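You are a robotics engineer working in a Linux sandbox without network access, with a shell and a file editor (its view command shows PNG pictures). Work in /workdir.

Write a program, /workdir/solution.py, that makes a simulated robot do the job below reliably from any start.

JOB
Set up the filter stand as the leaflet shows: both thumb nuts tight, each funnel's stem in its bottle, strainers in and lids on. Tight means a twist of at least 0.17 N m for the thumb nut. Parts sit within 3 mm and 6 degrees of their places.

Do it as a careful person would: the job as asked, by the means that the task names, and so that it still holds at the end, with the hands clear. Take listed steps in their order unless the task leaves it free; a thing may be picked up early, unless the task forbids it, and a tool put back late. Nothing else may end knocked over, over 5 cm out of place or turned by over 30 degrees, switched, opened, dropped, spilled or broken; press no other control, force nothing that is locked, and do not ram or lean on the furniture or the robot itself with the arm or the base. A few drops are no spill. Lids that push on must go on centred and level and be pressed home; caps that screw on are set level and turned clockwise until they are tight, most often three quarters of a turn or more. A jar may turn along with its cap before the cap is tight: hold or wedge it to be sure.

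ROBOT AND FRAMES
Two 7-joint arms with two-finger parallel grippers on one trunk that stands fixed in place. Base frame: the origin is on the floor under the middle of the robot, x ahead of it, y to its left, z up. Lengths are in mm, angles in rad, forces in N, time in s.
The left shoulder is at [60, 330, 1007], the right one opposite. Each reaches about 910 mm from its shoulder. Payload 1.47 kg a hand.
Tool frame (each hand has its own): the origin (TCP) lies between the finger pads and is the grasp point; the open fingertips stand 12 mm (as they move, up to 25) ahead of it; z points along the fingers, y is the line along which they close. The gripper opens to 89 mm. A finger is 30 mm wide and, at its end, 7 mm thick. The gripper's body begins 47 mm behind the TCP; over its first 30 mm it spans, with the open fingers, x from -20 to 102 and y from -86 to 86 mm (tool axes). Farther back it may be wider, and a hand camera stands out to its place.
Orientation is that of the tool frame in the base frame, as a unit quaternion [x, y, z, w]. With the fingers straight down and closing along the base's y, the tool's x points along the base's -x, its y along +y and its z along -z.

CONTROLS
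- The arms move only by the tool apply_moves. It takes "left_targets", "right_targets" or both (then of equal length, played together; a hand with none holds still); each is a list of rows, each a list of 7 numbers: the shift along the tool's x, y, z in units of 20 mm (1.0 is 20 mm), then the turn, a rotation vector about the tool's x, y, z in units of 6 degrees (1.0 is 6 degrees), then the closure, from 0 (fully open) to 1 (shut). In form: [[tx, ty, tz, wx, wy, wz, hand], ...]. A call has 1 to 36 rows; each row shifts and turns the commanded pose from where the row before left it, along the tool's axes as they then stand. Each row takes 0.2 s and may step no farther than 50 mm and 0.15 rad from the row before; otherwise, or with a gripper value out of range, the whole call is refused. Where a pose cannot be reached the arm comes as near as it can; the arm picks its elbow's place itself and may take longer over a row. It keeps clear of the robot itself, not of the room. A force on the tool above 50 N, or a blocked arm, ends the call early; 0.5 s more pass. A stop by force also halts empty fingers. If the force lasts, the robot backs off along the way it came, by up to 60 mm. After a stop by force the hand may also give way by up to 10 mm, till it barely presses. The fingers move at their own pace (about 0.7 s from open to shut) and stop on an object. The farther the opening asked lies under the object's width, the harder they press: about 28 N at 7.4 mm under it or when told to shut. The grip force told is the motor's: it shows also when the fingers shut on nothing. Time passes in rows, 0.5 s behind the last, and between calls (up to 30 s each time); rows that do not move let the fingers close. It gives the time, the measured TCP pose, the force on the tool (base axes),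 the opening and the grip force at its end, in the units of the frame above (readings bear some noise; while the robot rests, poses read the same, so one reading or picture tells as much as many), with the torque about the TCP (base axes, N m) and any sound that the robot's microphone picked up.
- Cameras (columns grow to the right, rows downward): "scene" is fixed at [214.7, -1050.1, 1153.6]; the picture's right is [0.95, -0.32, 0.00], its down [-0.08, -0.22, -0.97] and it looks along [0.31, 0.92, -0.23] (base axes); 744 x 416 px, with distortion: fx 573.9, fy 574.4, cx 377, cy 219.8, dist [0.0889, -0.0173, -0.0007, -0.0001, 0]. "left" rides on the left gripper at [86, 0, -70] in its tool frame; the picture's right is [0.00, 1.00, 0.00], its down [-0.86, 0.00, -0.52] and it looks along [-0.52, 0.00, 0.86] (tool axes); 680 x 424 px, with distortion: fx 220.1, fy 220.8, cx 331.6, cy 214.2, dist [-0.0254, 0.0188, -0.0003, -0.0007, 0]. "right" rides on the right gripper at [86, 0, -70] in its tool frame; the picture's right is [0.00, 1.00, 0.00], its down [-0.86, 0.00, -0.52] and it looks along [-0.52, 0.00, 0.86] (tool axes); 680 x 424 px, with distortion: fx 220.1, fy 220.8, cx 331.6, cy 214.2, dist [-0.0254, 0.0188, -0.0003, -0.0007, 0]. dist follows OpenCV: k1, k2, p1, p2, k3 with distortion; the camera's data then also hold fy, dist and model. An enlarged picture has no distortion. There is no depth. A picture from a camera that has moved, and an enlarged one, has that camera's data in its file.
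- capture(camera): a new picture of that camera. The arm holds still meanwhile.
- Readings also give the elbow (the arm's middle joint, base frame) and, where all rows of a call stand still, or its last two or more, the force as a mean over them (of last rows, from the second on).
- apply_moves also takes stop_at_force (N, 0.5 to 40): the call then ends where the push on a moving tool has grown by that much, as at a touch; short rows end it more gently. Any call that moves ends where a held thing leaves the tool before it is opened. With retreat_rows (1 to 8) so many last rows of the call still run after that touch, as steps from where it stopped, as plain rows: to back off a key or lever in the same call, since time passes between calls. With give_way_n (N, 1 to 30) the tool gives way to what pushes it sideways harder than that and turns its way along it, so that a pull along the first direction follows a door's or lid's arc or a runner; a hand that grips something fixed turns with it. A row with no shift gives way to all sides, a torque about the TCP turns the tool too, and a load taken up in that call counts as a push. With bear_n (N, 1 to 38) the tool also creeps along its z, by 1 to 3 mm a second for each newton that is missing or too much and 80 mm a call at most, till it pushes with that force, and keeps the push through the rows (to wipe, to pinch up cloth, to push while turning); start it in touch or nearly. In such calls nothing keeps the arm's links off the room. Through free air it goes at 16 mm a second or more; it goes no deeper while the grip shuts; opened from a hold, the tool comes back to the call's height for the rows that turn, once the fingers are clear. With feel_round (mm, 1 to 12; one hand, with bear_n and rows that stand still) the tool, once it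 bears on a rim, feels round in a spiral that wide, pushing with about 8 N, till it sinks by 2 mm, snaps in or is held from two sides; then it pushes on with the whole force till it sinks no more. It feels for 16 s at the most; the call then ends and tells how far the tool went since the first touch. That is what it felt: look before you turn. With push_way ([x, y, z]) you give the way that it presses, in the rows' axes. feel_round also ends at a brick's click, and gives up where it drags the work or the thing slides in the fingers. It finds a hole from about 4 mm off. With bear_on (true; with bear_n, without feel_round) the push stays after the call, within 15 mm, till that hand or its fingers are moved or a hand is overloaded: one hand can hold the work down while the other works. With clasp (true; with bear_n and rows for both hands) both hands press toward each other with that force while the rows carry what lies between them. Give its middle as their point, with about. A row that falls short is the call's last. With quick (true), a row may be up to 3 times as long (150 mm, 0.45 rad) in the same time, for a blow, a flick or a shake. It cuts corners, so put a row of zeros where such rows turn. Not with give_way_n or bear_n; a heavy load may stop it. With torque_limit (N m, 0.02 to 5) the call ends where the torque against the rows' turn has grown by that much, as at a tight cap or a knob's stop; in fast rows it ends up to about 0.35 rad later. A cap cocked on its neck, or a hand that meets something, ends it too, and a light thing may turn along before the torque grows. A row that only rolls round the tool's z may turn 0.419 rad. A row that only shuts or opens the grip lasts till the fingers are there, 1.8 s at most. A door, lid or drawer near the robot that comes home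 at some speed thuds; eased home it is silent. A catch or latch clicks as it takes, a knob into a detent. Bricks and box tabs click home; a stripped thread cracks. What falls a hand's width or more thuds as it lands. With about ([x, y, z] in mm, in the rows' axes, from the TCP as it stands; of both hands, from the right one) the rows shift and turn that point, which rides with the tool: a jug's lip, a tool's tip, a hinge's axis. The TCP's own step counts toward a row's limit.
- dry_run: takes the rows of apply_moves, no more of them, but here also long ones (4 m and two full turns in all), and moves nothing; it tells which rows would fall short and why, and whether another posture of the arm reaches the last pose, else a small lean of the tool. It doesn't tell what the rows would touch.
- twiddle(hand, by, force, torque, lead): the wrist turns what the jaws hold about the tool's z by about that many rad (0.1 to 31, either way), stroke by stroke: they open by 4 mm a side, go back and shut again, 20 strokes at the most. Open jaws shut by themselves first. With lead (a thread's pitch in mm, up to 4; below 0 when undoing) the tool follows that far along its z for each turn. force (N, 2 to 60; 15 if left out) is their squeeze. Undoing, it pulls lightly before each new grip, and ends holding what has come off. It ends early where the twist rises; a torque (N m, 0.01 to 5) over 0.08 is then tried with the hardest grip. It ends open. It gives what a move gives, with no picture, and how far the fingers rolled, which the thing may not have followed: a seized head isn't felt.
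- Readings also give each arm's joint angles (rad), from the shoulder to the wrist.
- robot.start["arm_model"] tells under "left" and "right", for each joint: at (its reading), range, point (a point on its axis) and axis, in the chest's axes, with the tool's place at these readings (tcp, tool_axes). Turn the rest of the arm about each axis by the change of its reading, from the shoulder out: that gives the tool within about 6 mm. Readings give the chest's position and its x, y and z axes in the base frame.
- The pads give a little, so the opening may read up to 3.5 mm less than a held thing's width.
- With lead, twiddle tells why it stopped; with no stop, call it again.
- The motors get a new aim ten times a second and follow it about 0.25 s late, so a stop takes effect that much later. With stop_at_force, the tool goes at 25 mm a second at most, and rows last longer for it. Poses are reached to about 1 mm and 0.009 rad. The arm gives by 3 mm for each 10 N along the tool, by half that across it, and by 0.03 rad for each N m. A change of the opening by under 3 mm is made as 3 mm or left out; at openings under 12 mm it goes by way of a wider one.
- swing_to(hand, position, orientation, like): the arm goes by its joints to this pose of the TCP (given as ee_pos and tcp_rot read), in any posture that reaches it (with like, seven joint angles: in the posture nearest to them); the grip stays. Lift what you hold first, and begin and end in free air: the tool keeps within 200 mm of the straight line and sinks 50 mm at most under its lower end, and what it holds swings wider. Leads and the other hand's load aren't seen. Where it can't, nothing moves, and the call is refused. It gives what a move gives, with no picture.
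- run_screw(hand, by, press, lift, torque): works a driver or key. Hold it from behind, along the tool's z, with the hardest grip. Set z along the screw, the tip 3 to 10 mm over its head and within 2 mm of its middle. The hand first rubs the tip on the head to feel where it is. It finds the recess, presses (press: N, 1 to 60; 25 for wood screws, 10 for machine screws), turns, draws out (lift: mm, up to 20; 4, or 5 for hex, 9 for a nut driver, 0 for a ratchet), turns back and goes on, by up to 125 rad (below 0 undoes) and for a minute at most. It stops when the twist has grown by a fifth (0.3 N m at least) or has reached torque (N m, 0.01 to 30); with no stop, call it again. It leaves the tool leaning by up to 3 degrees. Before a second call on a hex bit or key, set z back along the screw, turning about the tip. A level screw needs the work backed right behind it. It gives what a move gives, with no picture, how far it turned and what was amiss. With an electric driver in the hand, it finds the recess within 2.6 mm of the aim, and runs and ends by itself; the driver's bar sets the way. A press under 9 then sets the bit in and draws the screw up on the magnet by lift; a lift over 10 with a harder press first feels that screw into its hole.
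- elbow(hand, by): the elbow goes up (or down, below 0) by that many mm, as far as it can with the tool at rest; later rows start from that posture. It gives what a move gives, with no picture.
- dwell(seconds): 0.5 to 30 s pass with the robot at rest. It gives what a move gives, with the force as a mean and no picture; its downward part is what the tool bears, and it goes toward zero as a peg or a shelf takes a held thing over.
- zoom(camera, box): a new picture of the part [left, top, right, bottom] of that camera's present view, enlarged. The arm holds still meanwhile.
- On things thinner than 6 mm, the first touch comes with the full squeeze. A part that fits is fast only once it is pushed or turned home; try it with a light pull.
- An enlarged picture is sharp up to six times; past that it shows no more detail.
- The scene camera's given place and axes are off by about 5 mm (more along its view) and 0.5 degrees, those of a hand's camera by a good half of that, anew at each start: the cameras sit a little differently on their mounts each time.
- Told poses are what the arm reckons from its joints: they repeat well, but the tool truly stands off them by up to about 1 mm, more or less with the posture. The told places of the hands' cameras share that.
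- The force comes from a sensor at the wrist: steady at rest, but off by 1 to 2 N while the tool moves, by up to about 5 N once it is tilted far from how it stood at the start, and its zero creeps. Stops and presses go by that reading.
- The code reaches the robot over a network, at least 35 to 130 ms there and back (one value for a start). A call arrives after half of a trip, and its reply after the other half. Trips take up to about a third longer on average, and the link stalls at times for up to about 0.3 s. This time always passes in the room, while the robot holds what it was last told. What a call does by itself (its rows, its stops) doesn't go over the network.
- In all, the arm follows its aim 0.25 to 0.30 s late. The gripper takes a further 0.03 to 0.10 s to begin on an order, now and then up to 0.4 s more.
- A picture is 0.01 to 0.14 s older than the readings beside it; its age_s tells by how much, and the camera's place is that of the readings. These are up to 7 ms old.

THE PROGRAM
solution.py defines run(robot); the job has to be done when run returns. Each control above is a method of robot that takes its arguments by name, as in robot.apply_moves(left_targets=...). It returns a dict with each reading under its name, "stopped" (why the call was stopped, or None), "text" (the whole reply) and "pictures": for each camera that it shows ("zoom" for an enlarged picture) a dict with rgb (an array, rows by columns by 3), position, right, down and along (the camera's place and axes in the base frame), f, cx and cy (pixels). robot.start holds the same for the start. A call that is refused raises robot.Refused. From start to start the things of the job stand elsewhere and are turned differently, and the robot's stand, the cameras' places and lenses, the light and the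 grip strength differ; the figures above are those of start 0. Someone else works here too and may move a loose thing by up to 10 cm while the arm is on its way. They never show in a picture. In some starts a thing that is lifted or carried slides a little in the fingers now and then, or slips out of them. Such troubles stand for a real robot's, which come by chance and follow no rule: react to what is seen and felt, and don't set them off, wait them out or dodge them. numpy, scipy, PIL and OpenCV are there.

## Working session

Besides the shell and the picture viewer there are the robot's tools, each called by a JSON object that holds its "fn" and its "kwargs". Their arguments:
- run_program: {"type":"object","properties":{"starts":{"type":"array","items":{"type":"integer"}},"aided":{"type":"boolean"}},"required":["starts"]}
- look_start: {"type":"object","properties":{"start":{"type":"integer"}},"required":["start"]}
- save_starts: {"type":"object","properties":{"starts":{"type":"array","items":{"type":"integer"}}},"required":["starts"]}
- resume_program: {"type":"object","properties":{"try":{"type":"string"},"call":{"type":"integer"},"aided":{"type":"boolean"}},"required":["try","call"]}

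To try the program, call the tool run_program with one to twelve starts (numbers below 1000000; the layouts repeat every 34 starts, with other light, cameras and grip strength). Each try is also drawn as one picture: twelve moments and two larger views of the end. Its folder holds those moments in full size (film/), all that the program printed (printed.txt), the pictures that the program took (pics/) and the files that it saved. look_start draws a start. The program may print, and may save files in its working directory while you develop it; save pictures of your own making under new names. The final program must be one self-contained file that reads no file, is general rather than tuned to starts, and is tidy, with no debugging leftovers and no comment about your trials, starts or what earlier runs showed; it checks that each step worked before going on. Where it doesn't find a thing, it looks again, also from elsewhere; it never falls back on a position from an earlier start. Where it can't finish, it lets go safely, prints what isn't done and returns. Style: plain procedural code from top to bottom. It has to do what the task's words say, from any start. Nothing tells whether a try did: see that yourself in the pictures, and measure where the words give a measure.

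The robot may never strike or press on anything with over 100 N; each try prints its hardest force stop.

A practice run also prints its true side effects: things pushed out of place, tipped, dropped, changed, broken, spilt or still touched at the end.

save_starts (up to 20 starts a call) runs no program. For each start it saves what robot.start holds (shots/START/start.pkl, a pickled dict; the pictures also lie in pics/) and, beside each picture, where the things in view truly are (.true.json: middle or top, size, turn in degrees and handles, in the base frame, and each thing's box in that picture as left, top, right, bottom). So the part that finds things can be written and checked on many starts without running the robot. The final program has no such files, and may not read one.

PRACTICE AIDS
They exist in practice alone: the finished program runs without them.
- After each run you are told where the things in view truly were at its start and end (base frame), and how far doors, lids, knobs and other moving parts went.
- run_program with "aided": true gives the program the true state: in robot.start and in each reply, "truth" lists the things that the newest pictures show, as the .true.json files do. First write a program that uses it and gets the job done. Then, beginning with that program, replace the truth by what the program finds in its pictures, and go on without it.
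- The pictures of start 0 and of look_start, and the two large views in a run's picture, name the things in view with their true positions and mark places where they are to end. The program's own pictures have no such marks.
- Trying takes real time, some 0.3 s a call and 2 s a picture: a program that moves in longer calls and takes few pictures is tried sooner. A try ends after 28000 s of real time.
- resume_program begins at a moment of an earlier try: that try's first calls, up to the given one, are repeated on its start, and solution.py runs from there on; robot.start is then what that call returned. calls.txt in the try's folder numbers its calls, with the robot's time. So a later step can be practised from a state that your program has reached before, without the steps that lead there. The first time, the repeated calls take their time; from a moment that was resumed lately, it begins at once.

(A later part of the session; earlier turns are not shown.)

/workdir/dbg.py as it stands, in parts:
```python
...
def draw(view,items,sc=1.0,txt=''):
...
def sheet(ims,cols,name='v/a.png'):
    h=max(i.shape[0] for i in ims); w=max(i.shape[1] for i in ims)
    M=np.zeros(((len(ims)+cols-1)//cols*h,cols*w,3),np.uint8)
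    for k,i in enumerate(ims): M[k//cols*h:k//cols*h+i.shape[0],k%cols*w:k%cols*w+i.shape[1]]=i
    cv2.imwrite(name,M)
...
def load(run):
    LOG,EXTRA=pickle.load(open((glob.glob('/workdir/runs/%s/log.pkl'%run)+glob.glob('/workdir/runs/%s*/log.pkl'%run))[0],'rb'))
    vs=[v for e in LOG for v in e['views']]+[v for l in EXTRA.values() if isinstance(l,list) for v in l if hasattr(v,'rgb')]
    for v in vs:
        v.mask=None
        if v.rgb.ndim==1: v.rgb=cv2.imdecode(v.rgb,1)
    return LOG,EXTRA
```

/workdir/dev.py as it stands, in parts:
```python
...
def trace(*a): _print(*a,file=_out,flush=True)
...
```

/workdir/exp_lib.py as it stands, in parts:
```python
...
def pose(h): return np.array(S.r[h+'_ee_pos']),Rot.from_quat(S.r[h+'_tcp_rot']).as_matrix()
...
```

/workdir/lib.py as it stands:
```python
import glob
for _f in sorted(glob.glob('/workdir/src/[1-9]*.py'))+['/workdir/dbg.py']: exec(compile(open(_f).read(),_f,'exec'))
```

```bash
cd /workdir; cat tw.sh; cat > tw.sh <<'E'
#!/bin/bash
# trace between calls
awk -v a=$2 -v b=$3 '{ if ($1 ~ /^#[0-9]+$/) n=substr($1,2)+0 } n>=a && n<=b' runs/$1*/trace.txt
E
for a in "052_start1/ 242 250" "052_start4 101 120" "052_start158 205 226" "052_start13 203 216"; do set -- $a; echo == $1; awk -v a=$2 -v b=$3 '{ if ($1 ~ /^#[0-9]+$/) n=substr($1,2)+0 } n>=a && n<=b' runs/$1/trace.txt | grep -v " travel \| swing \|== search" | cut -c1-180; done
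```

```text
#!/bin/bash
# tw.sh run from to : trace between two call numbers
awk "/#$2 /,/#$3 /" /workdir/runs/$1/trace.txt | sed 's/ T \[[^]]*\]//; s/; the commanded pose.*//; s/  */ /g' | sed "${J:-s/ Ey[^]]*\]//}" | cut -c1-${W:-230}
== 052_start1/
  match103 @244 post [ 600. -360.] s 0.60 (array([ 597., -359.,  746.]), 90) 31s
  match104 @244 post [ 597. -359.] s 0.60 (array([ 597., -359.,  746.]), 90) 48s
!! found post [ 597. -359.  746.] lean 90
 grip right w 14 tilt -88 along 0 head 30 30 from [ 670.76 -316.65  746.88] r[ 109.86   25.91 -107.99] rest [ 673.61 -317.5   746.95] r[ 110.4    29.58 -110.4 ] 5.4s
  fit105 @246 seen_loose post [ 672.28 -317.59  746.88] r[ 110.02   25.66 -108.17] d [ 1.5 -0.9  0. ] s 0.36 w 0.29
  fit106 @246 seen_loose post [ 666.36 -321.02  739.4 ] r[ 110.46   28.88 -109.71] d [-4.4 -4.4 -7.5] s 0.70 w 0.59
 grip right w 14 tilt -56 along 0 head 30 168 from [ 666.36 -321.02  747.01] r[ 110.46   28.88 -109.71] rest None 1.6s
  fit107 @248 seen_loose post [ 671.85 -316.74  747.01] r[ 110.43   28.94 -109.67] d [5.5 4.3 0. ] s 0.29 w 0.24
  fit108 @248 seen_loose post [ 669.91 -317.89  734.37] r[ 108.44   26.96 -110.01] d [  3.5   3.1 -12.6] s 0.77 w 0.63
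 grip right w 14 tilt -56 along 0 head 30 168 from [ 669.91 -317.89  746.73] r[ 108.44   26.96 -110.01] rest None 1.6s
  fit109 @250 seen_loose post [ 672.57 -316.84  746.73] r[ 108.55   26.8  -110.13] d [2.7 1.  0. ] s 0.22 w 0.18
  fit110 @250 seen_loose post [ 669.86 -318.82  733.52] r[ 107.75   25.37 -109.65] d [ -0.1  -0.9 -13.2] s 0.74 w 0.61
 grip right w 14 tilt -56 along 0 head 30 168 from [ 669.86 -318.82  746.88] r[ 107.75   25.37 -109.65] rest None 2.3s
== 052_start4
  match52 @103 post [ 598. -205.] s 0.36 (array([ 531., -296.,  746.]), 89) 135s
  match53 @103 post [ 531. -296.] s 0.39 (array([ 541., -348.,  745.]), 90) 76s
!! found post [ 541. -348.  745.] lean 90
 grip right w 14 tilt 56 along 0 head -77 -5 from [ 521.58 -265.47  747.29] r[ 57.82  77.05 -61.24] rest None 3.4s
!! With a post: the right hand met something.
   #105 168s set_opening r 2 [562.8, -400.8, 829.8] F [-5.7, 3.5, 34.2] T [-3.9, -0.67, -0.52] w 35.6 0.1 Ey -337 J [ 0.1  0.5 -0.5  1.8  0.7  1.2  0.7] 
   #106 170s free_hand r 6 [559.0, -402.6, 869.2] F [0.8, -0.4, -0.1] T [0.07, 0.1, 0.05] w 35.6 0.1 Ey -352 J [ 0.   0.5 -0.4  1.7  0.7  1.5  0.7] 
  match54 @112 post [ 541. -348.] s 0.59 (array([ 540., -348.,  745.]), 90) 39s
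  match55 @112 post [ 540. -348.] s 0.58 (array([ 540., -348.,  746.]), 90) 70s
!! found post [ 540. -348.  745.] lean 90
 grip right w 14 tilt -56 along 0 head 103 175 from [ 520.33 -265.42  747.71] r[ 52.1   82.09 -68.14] rest None 2.2s
  fit56 @117 seen_loose post [ 521.48 -264.12  747.71] r[ 52.14  82.08 -68.18] d [1.2 1.3 0. ] s 0.43 w 0.38
  fit57 @117 seen_loose post [ 517.26 -270.06  723.68] r[ 50.77  77.51 -67.59] d [ -3.1  -4.6 -24. ] s 0.73 w 0.60
 grip right w 14 tilt -56 along 0 head 103 175 from [ 517.26 -270.06  747.47] r[ 50.77  77.51 -67.59] rest None 2.8s
  fit58 @119 seen_loose post [ 519.84 -262.92  747.47] r[ 51.04  77.4  -67.86] d [2.6 7.1 0. ] s 0.47 w 0.42
  fit59 @119 seen_loose post [ 522.03 -283.65  723.91] r[ 48.96  75.43 -68.69] d [  4.8 -13.6 -23.6] s 0.64 w 0.52
 grip right w 14 tilt 48 along 0 head -77 85 from [ 522.03 -283.65  747.46] r[ 48.96  75.43 -68.69] rest None 2.7s
  fit60 @121 seen_loose post [ 540.69 -276.33  747.46] r[ 52.56  73.99 -72.42] d [18.7  7.3  0. ] s 0.10 w 0.07
  fit61 @121 seen_loose post [ 526.54 -279.25  738.78] r[ 47.08  72.81 -68.43] d [ 4.5  4.4 -8.7] s 0.10 w 0.09
!! With a post: the post is not where it was seen.
== 052_start158
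  match114 @207 post [ 715. -346.] s 0.43 (array([ 712., -341.,  745.]), 90) 38s
  match115 @207 post [ 712. -341.] s 0.43 (array([ 712., -341.,  745.]), 90) 64s
!! found post [ 712. -341.  745.] lean 90
 grip right w 14 tilt 56 along 0 head -98 90 from [ 723.12 -256.44  747.85] r[ 77.34  61.35 -70.78] rest None 1.9s
  fit116 @209 seen_loose post [ 723.72 -258.29  747.85] r[ 77.55  61.18 -71.01] d [ 0.6 -1.8  0. ] s 0.49 w 0.34
  fit117 @209 seen_loose post [ 723.96 -255.72  746.08] r[ 76.3   64.01 -73.19] d [ 0.8  0.7 -1.8] s 0.62 w 0.43
   #210 457s take r 2 [703.9, -389.1, 789.3] F [-0.4, 0.3, -0.6] T [0.01, -0.05, -0.03] w 29.4 0.1 Ey -392 J [-0.2  0.9 -0.1  1.4  0.7  1.1  1. ] 
   #211 459s take r 6 [704.9, -389.8, 776.9] F [0.2, 0.3, -0.2] T [0.0, -0.02, -0.03] w 29.4 0.2 Ey -393 J [-0.2  0.9 -0.1  1.3  0.7  1.1  1. ] ["stopped in row 6 (right hand): the
!! With a post: the fingers met something on their way to the post.
   #212 460s set_opening r 2 [704.8, -389.8, 777.0] F [-0.3, 0.3, -0.3] T [0.0, -0.04, -0.04] w 35.5 0.0 Ey -393 J [-0.2  0.9 -0.1  1.3  0.7  1.1  1. ] 
   #213 462s free_hand r 6 [702.8, -389.3, 836.8] F [-0.4, 0.3, -0.5] T [0.0, -0.06, -0.04] w 35.5 0.1 Ey -389 J [-0.2  0.8 -0.1  1.4  0.7  1.2  1.1] 
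  match118 @219 post [ 712. -340.] s 0.38 (array([ 712., -341.,  745.]), 90) 42s
  match119 @219 post [ 712. -341.] s 0.38 (array([ 712., -341.,  745.]), 90) 53s
!! found post [ 712. -341.  745.] lean 90
 grip right w 14 tilt -56 along 0 head 82 -90 from [ 722.97 -256.43  748.01] r[ 77.47  61.2  -70.57] rest None 1.8s
  fit120 @221 seen_loose post [ 722.6  -258.24  748.01] r[ 77.8   60.93 -70.93] d [-0.4 -1.8  0. ] s 0.37 w 0.31
  fit121 @221 seen_loose post [ 721.96 -261.69  729.16] r[ 73.15  61.83 -75.17] d [ -1.   -5.3 -18.9] s 0.74 w 0.60
 grip right w 14 tilt -56 along 0 head 82 -90 from [ 721.96 -261.69  746.66] r[ 73.15  61.83 -75.17] rest None 1.3s
  fit122 @223 seen_loose post [ 720.48 -256.25  746.66] r[ 72.43  62.36 -74.4 ] d [-1.5  5.4  0. ] s 0.35 w 0.29
  fit123 @223 seen_loose post [ 720.98 -261.45  729.61] r[ 72.98  61.15 -74.99] d [ -1.    0.2 -17. ] s 0.69 w 0.56
 grip right w 14 tilt -56 along 0 head 82 -90 from [ 720.98 -261.45  746.72] r[ 72.98  61.15 -74.99] rest None 2.2s
  fit124 @225 seen_loose post [ 721.8  -258.55  746.72] r[ 72.77  61.3  -74.76] d [0.8 2.9 0. ] s 0.42 w 0.36
  fit125 @225 seen_loose post [ 720.61 -261.52  728.77] r[ 71.36  63.75 -77.63] d [ -0.4  -0.1 -17.9] s 0.74 w 0.61
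 grip right w 14 tilt -56 along 0 head 82 -90 from [ 720.61 -261.52  746.57] r[ 71.36  63.75 -77.63] rest None 1.5s
  fit126 @227 seen_loose post [ 719.95 -258.23  746.57] r[ 70.64  64.24 -76.87] d [-0.7  3.3  0. ] s 0.31 w 0.26
  fit127 @227 seen_loose post [ 719.94 -261.41  729.37] r[ 71.75  63.12 -76.66] d [ -0.7   0.1 -17.2] s 0.72 w 0.62
!! With a post: the post is not where it was seen.
== 052_start13
  match84 @205 post [ 559. -218.] s 0.62 (array([ 563., -209.,  744.]), 90) 57s
  match85 @205 post [ 563. -209.] s 0.62 (array([ 563., -209.,  744.]), 90) 50s
!! found post [ 563. -209.  744.] lean 90
 grip right w 14 tilt 96 along 0 head 88 -90 from [ 559.45 -293.77  748.7 ] r[-62.57  78.11  75.17] rest [ 560.   -115.    746.95] r[ 69.28  69.28 -69.28] 2.2s
  fit86 @207 seen_loose post [ 558.83 -293.29  748.7 ] r[-62.15  78.31  74.8 ] d [-0.6  0.5  0. ] s 0.31 w 0.27
  fit87 @207 seen_loose post [ 559.69 -299.34  745.37] r[-70.06  71.02  66.04] d [ 0.2 -5.6 -3.3] s 0.52 w 0.44
 grip right w 14 tilt -88 along 0 head -92 90 from [ 559.69 -299.34  752.31] r[-70.06  71.02  66.04] rest [ 560.   -115.    746.95] r[ 69.28  69.28 -69.28] 2.4s
  fit88 @213 seen_loose post [ 561.29 -295.91  752.31] r[-69.51  71.37  65.5 ] d [1.6 3.4 0. ] s 0.38 w 0.31
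  fit89 @213 seen_loose post [ 562.84 -289.01  739.48] r[-69.12  68.91  65.67] d [  3.2  10.3 -12.8] s 0.68 w 0.58
 grip right w 14 tilt -88 along 0 head -92 90 from [ 562.84 -289.01  747.86] r[-69.12  68.91  65.67] rest [ 560.   -115.    746.95] r[ 69.28  69.28 -69.28] 1.9s
  fit90 @215 seen_loose post [ 562.48 -296.    747.86] r[-69.11  68.91  65.67] d [-0.4 -7.   0. ] s 0.30 w 0.24
  fit91 @215 seen_loose post [ 562.7  -289.33  739.75] r[-68.98  69.    65.81] d [-0.1 -0.3 -8.1] s 0.64 w 0.54
 grip right w 14 tilt -88 along 0 head -92 90 from [ 562.7  -289.33  747.7 ] r[-68.98  69.    65.81] rest [ 560.   -115.    746.95] r[ 69.28  69.28 -69.28] 3.1s
  fit92 @217 seen_loose post [ 562.65 -288.82  747.7 ] r[-68.95  69.02  65.78] d [-0.   0.5  0. ] s 0.24 w 0.21
  fit93 @217 seen_loose post [ 562.75 -288.97  740.06] r[-69.62  68.73  65.1 ] d [ 0.1  0.4 -7.6] s 0.69 w 0.57
!! With a post: the post is not where it was seen.
```

```bash
cd /workdir; cat > t60.py <<'E'
from lib import *
ims=[]
for run,ii in (('052_start1',(107,108)),('052_start158',(120,121)),('052_start13',(90,91))):
    LOG,_=load(run)
    for i in ii:
        e=LOG[i]
        ims+=[draw(v,[('post',e['result'][0],e['others'])],1.0,'%s %d'%(run,i)) for v in e['views']]
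sheet(ims,2)
E
python3 t60.py
```

```text
(no output)
```

View /workdir/v/a.png

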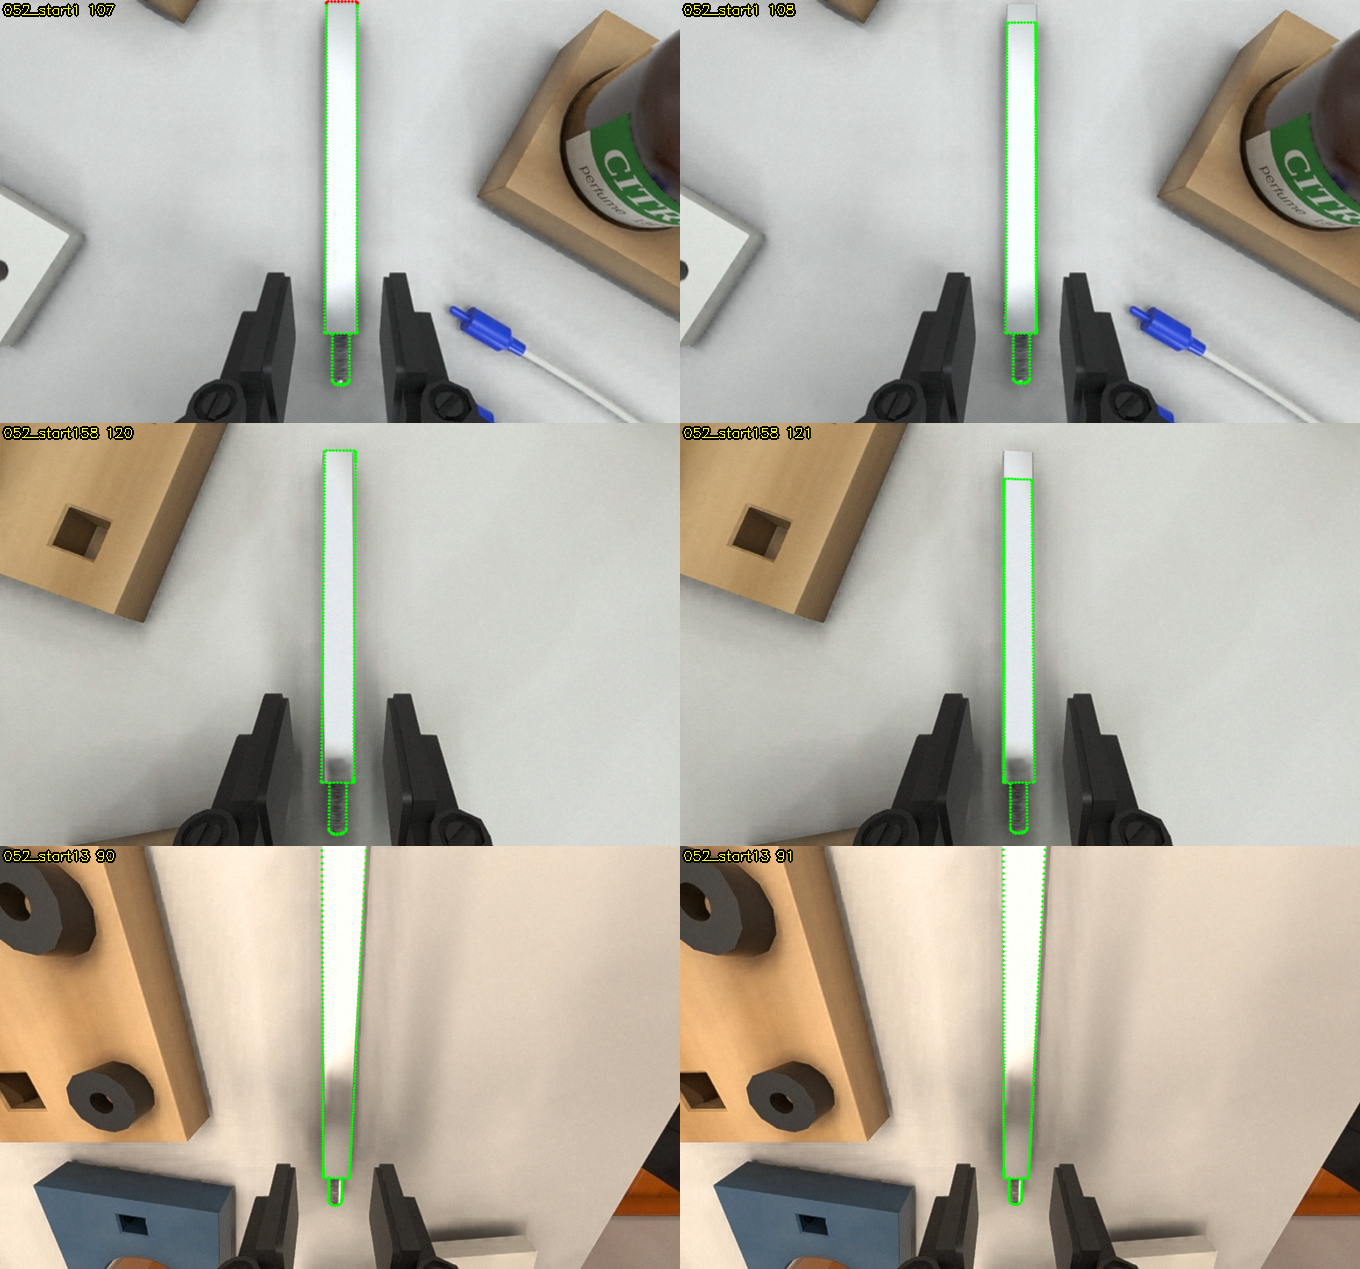

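```bash
cd /workdir; cat > tw.sh <<'E'
#!/bin/bash
# tw.sh run from to : trace between two call numbers
awk -v a=$2 -v b=$3 '{ if ($1 ~ /^#[0-9]+$/) n=substr($1,2)+0 } n>=a && n<=b' /workdir/runs/$1/trace.txt | sed 's/ T \[[^]]*\]//; s/; the commanded pose.*//; s/  */ /g' | sed "${J:-s/ Ey[^]]*\]//}" | cut -c1-${W:-170}
E
F="grep -v travel\|swing\|settle\|==.search\|look_at_seat"
./tw.sh 052_start13 269 296 | $F; echo; ./tw.sh 052_start13 474 492 | $F; echo; ./tw.sh 052_start150 176 200 | $F; echo;  ./tw.sh 052_start6 121 140 | $F
```

```text
 match110 @271 post [ 560. -200.] s 0.61 (array([ 559., -193., 744.]), 90) 58s
 match111 @271 post [ 559. -193.] s 0.61 (array([ 559., -193., 745.]), 90) 51s
!! found post [ 559. -193. 744.] lean 90
 grip right w 14 tilt 56 along 0 head -90 79 from [ 559.36 -107.73 747.59] r[ 64.24 76.43 -77.31] rest None 1.1s
 fit112 @273 seen_loose post [ 561.47 -111.52 747.59] r[ 63.96 76.57 -77.06] d [ 2.1 -3.8 0. ] s 0.39 w 0.27
 fit113 @273 seen_loose post [ 562.34 -116.46 748.41] r[ 66.02 72.37 -73.81] d [ 3. -8.7 0.8] s 0.49 w 0.35
 grip right w 14 tilt 56 along 0 head -90 79 from [ 562.34 -116.46 748.41] r[ 66.02 72.37 -73.81] rest None 1.3s
 fit114 @275 seen_loose post [ 562.13 -116.49 748.41] r[ 66.11 72.33 -73.9 ] d [-0.2 -0. 0. ] s 0.54 w 0.38
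 fit115 @275 seen_loose post [ 562.37 -115.17 748.13] r[ 67.45 70.92 -72.21] d [ 0. 1.3 -0.3] s 0.57 w 0.41
 #276 627s take r 2 [565.6, -250.5, 794.5] F [0.8, -0.5, -0.6] w 29.6 0.0 
 #277 629s take r 6 [563.8, -249.7, 773.9] F [0.9, -0.6, -0.4] w 29.6 0.1 
 fit116 @278 seen_loose post [ 563.52 -118.78 748.41] r[ 66.28 72.23 -74.06] d [ 1.4 -2.3 0. ] s 0.35 w 0.18
 fit117 @278 seen_loose post [ 562.5 -108.82 747.22] r[ 69.96 68.94 -69.54] d [ 0.4 7.7 -1.2] s 0.60 w 0.38
 #280 632s set_opening r 4 [560.9, -243.0, 774.1] F [0.8, -0.3, -0.6] w 14.0 21.7 
 #281 633s move_on r 3 [561.7, -243.1, 792.3] F [1.0, -0.5, -1.5] w 14.0 22.3 
 fit118 @283 look_in_hand post [ 675.98 -121.89 807.32] r[ 0.47 1.63 84.37] d [-2.7 0.5 1.6] s 0.56 w 0.31
 fit119 @283 look_in_hand post [ 676.13 -121.43 806.26] r[ 0.46 1.62 84.37] d [-2.5 1. 0.6] s 0.61 w 0.35
 fit120 @283 look_in_hand post [ 676.17 -121.31 806.73] r[ 0.54 1.51 84.38] d [-2.5 1.1 1.1] s 0.61 w 0.34
 fit121 @283 look_in_hand post [ 676.15 -121.32 806.66] r[ 0.53 1.52 84.38] d [-2.5 1.1 13. ] s 0.61 w 0.34
 fit122 @283 look_in_hand post [ 676.26 -119.24 783.08] r[ 1.19 0.33 84.38] d [-2.4 3.2 1.4] s 0.50 w 0.25
 fit123 @283 look_in_hand post [ 676.26 -119.2 782.62] r[ 1.19 0.31 84.38] d [-2.4 3.2 12.9] s 0.50 w 0.25
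 inhand [ 1.34 -0.86 -0.91] [0.47 0. 0.69]
 #286 645s insert r 14 [672.5, -150.2, 894.5] F [1.0, -0.5, -0.8] w 14.0 21.3 ["stopped in row 8 (right hand): the force on the tool changed by as much as was asked
 #287 646s insert r 2 [672.0, -150.0, 901.3] F [1.0, -0.4, -1.6] w 14.0 21.8 
 fit126 @289 look_in_hand post [ 677.48 -124.97 807.51] r[ 0.24 0.38 78.35] d [-0.9 0.3 1.7] s 0.61 w 0.32
 fit127 @289 look_in_hand post [ 677.68 -124.65 806.75] r[ 0.22 0.36 78.35] d [-0.7 0.6 0.9] s 0.63 w 0.34
 fit128 @289 look_in_hand post [ 677.2 -125.58 805.38] r[-0.05 0.93 78.35] d [-1.1 -0.3 -0.4] s 0.65 w 0.36
 fit129 @289 look_in_hand post [ 677.2 -125.58 805.35] r[-0.05 0.93 78.35] d [-1.1 -0.3 11.5] s 0.65 w 0.36
 fit130 @289 look_in_hand post [ 678.3 -123.8 785.49] r[ 0.27 -0.17 78.35] d [-0. 1.4 3.7] s 0.51 w 0.25
 fit131 @289 look_in_hand post [ 678.61 -122.91 776.68] r[ 0.51 -0.66 78.35] d [0.3 2.3 6.9] s 0.48 w 0.23
 inhand [ 1.41 -0.27 -0.92] [0.15 0. 0.23]
 #294 654s insert r 15 [672.6, -148.7, 894.7] F [1.0, -0.4, -1.3] w 14.4 21.5 ["stopped in row 7 (right hand): the force on the tool changed by as much as was asked
 #295 654s insert r 2 [672.4, -148.8, 899.6] F [0.8, -0.6, -1.5] w 14.0 21.5 

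 match188 @476 post [ 555. -188.] s 0.53 (array([ 535., -188., 745.]), 90) 44s
 match189 @476 post [ 535. -188.] s 0.51 (array([ 535., -188., 746.]), 90) 49s
!! found post [ 535. -188. 745.] lean 90
 grip right w 14 tilt 56 along 0 head -100 78 from [ 549.38 -103.8 746.58] r[ 76.81 63.45 -75.72] rest None 1.9s
 fit190 @478 seen_loose post [ 551.37 -106.12 746.58] r[ 76.92 63.37 -75.84] d [ 2. -2.3 0. ] s 0.57 w 0.40
 fit191 @478 seen_loose post [ 551.24 -106.3 746.73] r[ 76.59 64.02 -76.39] d [ 1.9 -2.5 0.2] s 0.58 w 0.41
 #479 958s take r 2 [527.5, -237.4, 788.6] F [0.5, -1.0, -0.5] w 30.4 0.1 
 #480 959s take r 5 [528.2, -237.9, 770.4] F [0.4, -1.1, 0.1] w 30.4 0.2 
 fit192 @481 seen_loose post [ 551.38 -105.53 746.58] r[ 76.95 63.35 -75.86] d [0. 0.6 0. ] s 0.59 w 0.28
 fit193 @481 seen_loose post [ 551.56 -105.19 747.16] r[ 77.22 63.45 -75.71] d [0.2 0.9 0.6] s 0.62 w 0.34
 #482 961s set_opening r 4 [528.1, -238.0, 770.2] F [0.4, -1.2, -0.1] w 14.0 24.4 
 #483 962s move_on r 3 [528.4, -238.1, 787.7] F [0.4, -1.0, -1.1] w 14.0 23.3 
 fit194 @485 look_in_hand post [ 680.46 -123.93 808.36] r[ 0.21 -0.49 78.43] d [-0.2 0. 1.3] s 0.52 w 0.27
 fit195 @485 look_in_hand post [ 680.62 -123.58 807.39] r[ 0.2 -0.5 78.43] d [-0.1 0.4 0.3] s 0.53 w 0.26
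 fit196 @485 look_in_hand post [ 680.43 -124.13 806.88] r[ 0.06 -0.24 78.43] d [-0.3 -0.2 -0.2] s 0.56 w 0.31
 fit197 @485 look_in_hand post [ 680.42 -124.12 806.87] r[ 0.07 -0.23 78.43] d [-0.3 -0.1 11.8] s 0.57 w 0.31
 fit198 @485 look_in_hand post [ 673.58 -138.14 796.9 ] r[-3.27 6.71 78.38] d [ -7.1 -14.2 13.8] s 0.35 w 0.23
 fit199 @485 look_in_hand post [ 676.15 -119.56 770.86] r[ 3.01 -2.56 78.4 ] d [-4.5 4.4 -0.2] s 0.23 w 0.12
 inhand [ 1.08 -1.04 -0.72] [-0.2 0. -0.3]
 #489 977s insert r 15 [675.2, -148.6, 879.5] F [-1.2, -0.6, 5.2] w 14.0 24.1 
 depth [ 0.78 -0.34 0.34]

 match83 @178 post [ 604. -239.] s 0.49 (array([ 604., -240., 745.]), 90) 42s
 match84 @178 post [ 604. -240.] s 0.49 (array([ 604., -240., 745.]), 90) 45s
!! found post [ 604. -240. 745.] lean 90
 grip right w 14 tilt 56 along 0 head 121 3 from [ 647.4 -313.28 747.55] r[-92.87 42.72 84.23] rest None 3.0s
 fit85 @180 seen_loose post [ 644.26 -312.9 747.55] r[-92.87 42.72 84.23] d [-3.1 0.4 0. ] s 0.53 w 0.35
 fit86 @180 seen_loose post [ 644.48 -314.42 745.6 ] r[-91.41 49.66 89.74] d [-2.9 -1.1 -1.9] s 0.60 w 0.43
 #181 408s take r 2 [569.2, -200.4, 792.5] F [0.2, -0.6, -1.3] w 29.6 0.0 
 #182 410s take r 6 [573.0, -198.8, 772.1] F [-0.5, -0.7, 1.3] w 29.6 0.5 
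 fit87 @183 seen_loose post [ 643.45 -312.04 747.55] r[-92.95 42.62 84.33] d [-0.8 0.9 0. ] s 0.37 w 0.19
 fit88 @183 seen_loose post [ 645.7 -316.78 745.5 ] r[-91.52 50.18 89.6 ] d [ 1.4 -3.9 -2.1] s 0.66 w 0.38
 #187 415s set_opening r 4 [577.6, -202.3, 771.1] F [-0.1, -0.6, -0.9] w 14.1 21.0 
 #188 416s move_on r 3 [577.6, -201.8, 789.0] F [0.3, -0.5, -2.1] w 14.1 20.9 
 fit89 @190 look_in_hand post [567.14 184.46 804.38] r[ 0.06 0.52 10.66] d [-0.1 1.4 -1.3] s 0.37 w 0.21
 fit90 @190 look_in_hand post [565.84 184.64 807.16] r[ 0.2 0.51 10.66] d [-1.4 1.6 1.5] s 0.45 w 0.25
 fit91 @190 look_in_hand post [567.24 184.58 809.07] r[ 0.14 -0.28 10.66] d [0. 1.6 3.4] s 0.48 w 0.25
 fit92 @190 look_in_hand post [532.44 186.8 798.27] r[ 2.08 14.69 10.75] d [-34.8 3.8 4.6] s 0.25 w 0.17
 fit93 @190 look_in_hand post [529.33 188.69 778.96] r[ 2.95 14.46 10.59] d [-37.9 5.7 -2.7] s 0.20 w 0.14
 fit94 @190 look_in_hand post [545.54 190.6 777.19] r[ 3.02 6.67 10.73] d [-21.7 7.6 7.5] s 0.20 w 0.13
 inhand [ 0.5 -0.66 -1.89] [ 0.26 -0. 0.38]
 #195 430s insert r 14 [542.9, 186.0, 894.8] F [0.2, 0.1, -0.9] w 14.1 21.3 ["stopped in row 7 (right hand): the force on the tool changed by as much as was asked
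 #196 431s insert r 2 [542.6, 184.5, 900.5] F [-0.4, -0.6, -1.8] w 14.1 21.0 
 fit97 @198 look_in_hand post [567.43 182.47 806.32] r[-0.27 -0.05 2.96] d [-0. -0.1 0.1] s 0.39 w 0.22
 fit98 @198 look_in_hand post [566.28 182.69 808.75] r[-0.19 -0.06 2.96] d [-1.2 0.1 2.5] s 0.48 w 0.25
 fit99 @198 look_in_hand post [565.19 183.07 807.35] r[-0.02 0.55 2.96] d [-2.3 0.5 1.1] s 0.47 w 0.26
 fit100 @198 look_in_hand post [565.13 183.11 807.18] r[-0.01 0.59 2.96] d [-2.3 0.6 13. ] s 0.47 w 0.26
 fit101 @198 look_in_hand post [561.22 182.17 804.4 ] r[-0.17 -2.64 3.02] d [-6.2 -0.4 22.2] s 0.33 w 0.18
 fit102 @198 look_in_hand post [564.13 183.29 775.2 ] r[0.06 0.46 2.96] d [-3.3 0.7 5. ] s 0.31 w 0.19
 inhand [ 1.49 -0.13 -2.38] [-0.03 0. -0.05]

 match55 @123 post [ 400. -160.] s 0.44 (array([ 401., -162., 746.]), 90) 57s
 match56 @123 post [ 401. -162.] s 0.44 (array([ 400., -162., 746.]), 90) 70s
!! found post [ 400. -162. 746.] lean 90
 grip right w 14 tilt 56 along 0 head 90 101 from [ 400.44 -247.38 747.45] r[-64.72 75.56 76.03] rest None 3.7s
 fit57 @125 seen_loose post [ 401.35 -245.08 747.45] r[-64.47 75.69 75.8 ] d [0.9 2.3 0. ] s 0.50 w 0.35
 fit58 @125 seen_loose post [ 401.22 -245.57 742.86] r[-66.76 69.91 71.5 ] d [ 0.8 1.8 -4.6] s 0.59 w 0.40
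 grip right w 14 tilt 56 along 0 head 90 101 from [ 401.22 -245.57 746.72] r[-66.76 69.91 71.5 ] rest None 2.3s
 fit59 @127 seen_loose post [ 401.85 -245.13 746.72] r[-67.17 69.66 71.91] d [0.6 0.4 0. ] s 0.43 w 0.31
 fit60 @127 seen_loose post [ 402.29 -248.34 745.85] r[-69.93 69.01 68.81] d [ 1.1 -2.8 -0.9] s 0.56 w 0.40
 #128 238s take r 2 [401.2, -113.8, 788.5] F [0.6, -0.5, 1.8] w 29.6 0.1 
 #129 240s take r 5 [401.1, -113.3, 768.8] F [0.7, -0.6, 1.5] w 29.6 0.1 
 fit61 @130 seen_loose post [ 402.53 -250.69 745.85] r[-69.87 69.04 68.75] d [ 0.2 -2.4 0. ] s 0.60 w 0.30
 fit62 @130 seen_loose post [ 402.47 -249.38 746.34] r[-69.49 69.66 69.38] d [ 0.2 -1. 0.5] s 0.63 w 0.35
 #132 243s set_opening r 4 [402.2, -115.6, 769.0] F [0.8, -0.7, 1.5] w 14.0 22.2 
 #133 244s move_on r 3 [401.9, -115.8, 786.7] F [0.7, -0.6, 0.7] w 14.0 22.7 
 fit63 @135 look_in_hand post [595.35 -5.28 802.89] r[ 0.37 0.83 101.19] d [ 0.6 0.1 -2. ] s 0.38 w 0.20
 fit64 @135 look_in_hand post [595.69 -6.67 805.79] r[ 0.32 0.77 101.19] d [ 0.9 -1.3 0.9] s 0.66 w 0.37
 fit65 @135 look_in_hand post [595.7 -6.63 806.07] r[ 0.35 0.71 101.19] d [ 0.9 -1.2 1.2] s 0.65 w 0.36
 fit66 @135 look_in_hand post [595.69 -6.62 805.97] r[ 0.35 0.73 101.19] d [ 0.9 -1.2 13.1] s 0.66 w 0.36
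 fit67 @135 look_in_hand post [595.69 -6.63 805.78] r[ 0.33 0.75 101.19] d [ 0.9 -1.2 24.9] s 0.66 w 0.37
 fit68 @135 look_in_hand post [595.12 -4.62 785.71] r[ 1.12 0.04 101.19] d [ 0.4 0.8 16.8] s 0.45 w 0.24
 inhand [-0.04 1.21 -1.7 ] [ 0.14 -0. 0.21]
 #138 255s insert r 14 [597.4, -28.3, 876.2] F [0.0, 0.7, -1.1] w 14.0 22.5 
 depth [-0.22 0.18 -3.67]
 #140 257s set_opening r 3 [598.1, -28.9, 876.0] F [0.6, -0.6, -0.8] w 23.2 0.0 
```

```bash
cd /workdir; ./tw.sh 052_start13 283 312 | grep -v "travel\|swing\|look_in_hand" | cut -c1-140; ./tw.sh 052_start13 485 490 | grep -v "travel\|swing\|look_in_hand"| cut -c1-140; cat > t60.py <<'E'
from lib import *
ims=[]
for run,ii in (('052_start13',(126,132,194,200)),('052_start150',(98,103))):
    LOG,_=load(run)
    for i in ii:
        e=LOG[i]
        ims+=[draw(v,[(e['kind'],e['result'][0],e['others'])],1.0,'%s %d'%(run,i)) for v in e['views']]
sheet(ims,2)
E
python3 t60.py
```

```text
 #285 643s settle r 3 [671.5, -150.8, 900.0] F [0.6, -0.4, -1.6] w 14.0 21.9 
 #286 645s insert r 14 [672.5, -150.2, 894.5] F [1.0, -0.5, -0.8] w 14.0 21.3 ["stopped in row 8 (right hand): the force on the tool changed
 #287 646s insert r 2 [672.0, -150.0, 901.3] F [1.0, -0.4, -1.6] w 14.0 21.8 
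 inhand [ 1.41 -0.27 -0.92] [0.15 0. 0.23]
 fit132 @290 look_at_seat base [695.97 -38.07 740. ] r[ 0. 0. 78.82] d [-0.3 0.2 0. ] s 0.55 w 0.32
 fit133 @290 look_at_seat base [695.83 -38.04 740. ] r[ 0. 0. 78.99] d [-0.4 0.3 0. ] s 0.55 w 0.33
 #291 650s settle r 3 [672.7, -149.6, 898.9] F [0.8, -0.5, -1.6] w 14.0 21.4 
 #292 650s settle r 2 [672.7, -149.6, 899.0] F [0.8, -0.5, -1.6] w 14.0 21.8 
 #293 652s settle r 2 [672.7, -149.6, 899.0] F [0.8, -0.4, -1.5] w 14.0 21.6 
 #294 654s insert r 15 [672.6, -148.7, 894.7] F [1.0, -0.4, -1.3] w 14.4 21.5 ["stopped in row 7 (right hand): the force on the tool changed
 #295 654s insert r 2 [672.4, -148.8, 899.6] F [0.8, -0.6, -1.5] w 14.0 21.5 
 #296 656s settle r 2 [671.0, -151.9, 898.9] F [1.0, 0.1, -1.3] w 14.0 21.1 
 #297 656s settle r 2 [671.1, -151.8, 899.0] F [0.9, 0.2, -1.3] w 14.0 21.9 
 #298 657s settle r 2 [671.1, -151.8, 899.0] F [0.8, 0.1, -1.4] w 14.0 21.6 
 #299 659s insert r 15 [671.8, -151.0, 896.2] F [0.5, -0.4, 0.0] w 14.4 22.2 ["stopped in row 7 (right hand): the force on the tool changed 
 #300 660s insert r 2 [671.5, -151.9, 899.4] F [1.2, -0.3, -1.2] w 14.0 21.7 
 #301 661s settle r 2 [672.5, -149.2, 898.5] F [1.0, -0.8, -1.2] w 14.0 22.1 
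 #302 662s settle r 2 [672.7, -148.2, 898.7] F [0.9, -0.5, -1.5] w 14.0 21.4 
 #303 664s insert r 14 [673.3, -147.8, 894.5] F [0.2, -0.5, -0.8] w 14.4 21.4 ["stopped in row 7 (right hand): the force on the tool changed
 #304 665s insert r 2 [672.5, -148.0, 900.2] F [0.8, -0.7, -1.3] w 14.0 21.8 
 #305 666s settle r 2 [670.6, -153.1, 898.6] F [0.6, -0.5, -1.4] w 14.0 21.9 
 #306 667s settle r 2 [671.7, -153.3, 898.7] F [0.6, -0.4, -1.5] w 14.0 21.4 
 #307 668s settle r 2 [670.7, -153.3, 898.7] F [0.8, -0.3, -1.5] w 14.0 21.4 
 #308 670s insert r 14 [672.0, -153.0, 896.1] F [0.6, -0.1, -0.2] w 14.0 21.3 ["stopped in row 6 (right hand): the force on the tool changed
 #309 671s insert r 2 [670.9, -152.6, 898.7] F [0.7, -0.6, -1.8] w 14.0 21.8 
 inhand [-0.99 -0.19 1.01] [-0.04 -2.39 -0.15]
 fit140 @312 look_at_seat base [695.59 -38. 740. ] r[ 0. 0. 78.92] d [-0.4 0.1 0. ] s 0.55 w 0.31
 fit141 @312 look_at_seat base [695.78 -38.07 740. ] r[ 0. 0. 78.65] d [-0.2 0. 0. ] s 0.56 w 0.30
 #487 972s settle r 3 [675.1, -147.9, 902.2] F [0.2, -0.3, -1.4] w 14.0 23.8 
 #488 973s settle r 2 [675.0, -147.8, 902.3] F [0.2, -0.5, -1.3] w 14.0 24.2 
 #489 977s insert r 15 [675.2, -148.6, 879.5] F [-1.2, -0.6, 5.2] w 14.0 24.1 
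 depth [ 0.78 -0.34 0.34]
 #490 978s settle r 2 [675.0, -149.0, 879.5] F [0.8, 0.1, -0.4] w 14.0 23.5 
```

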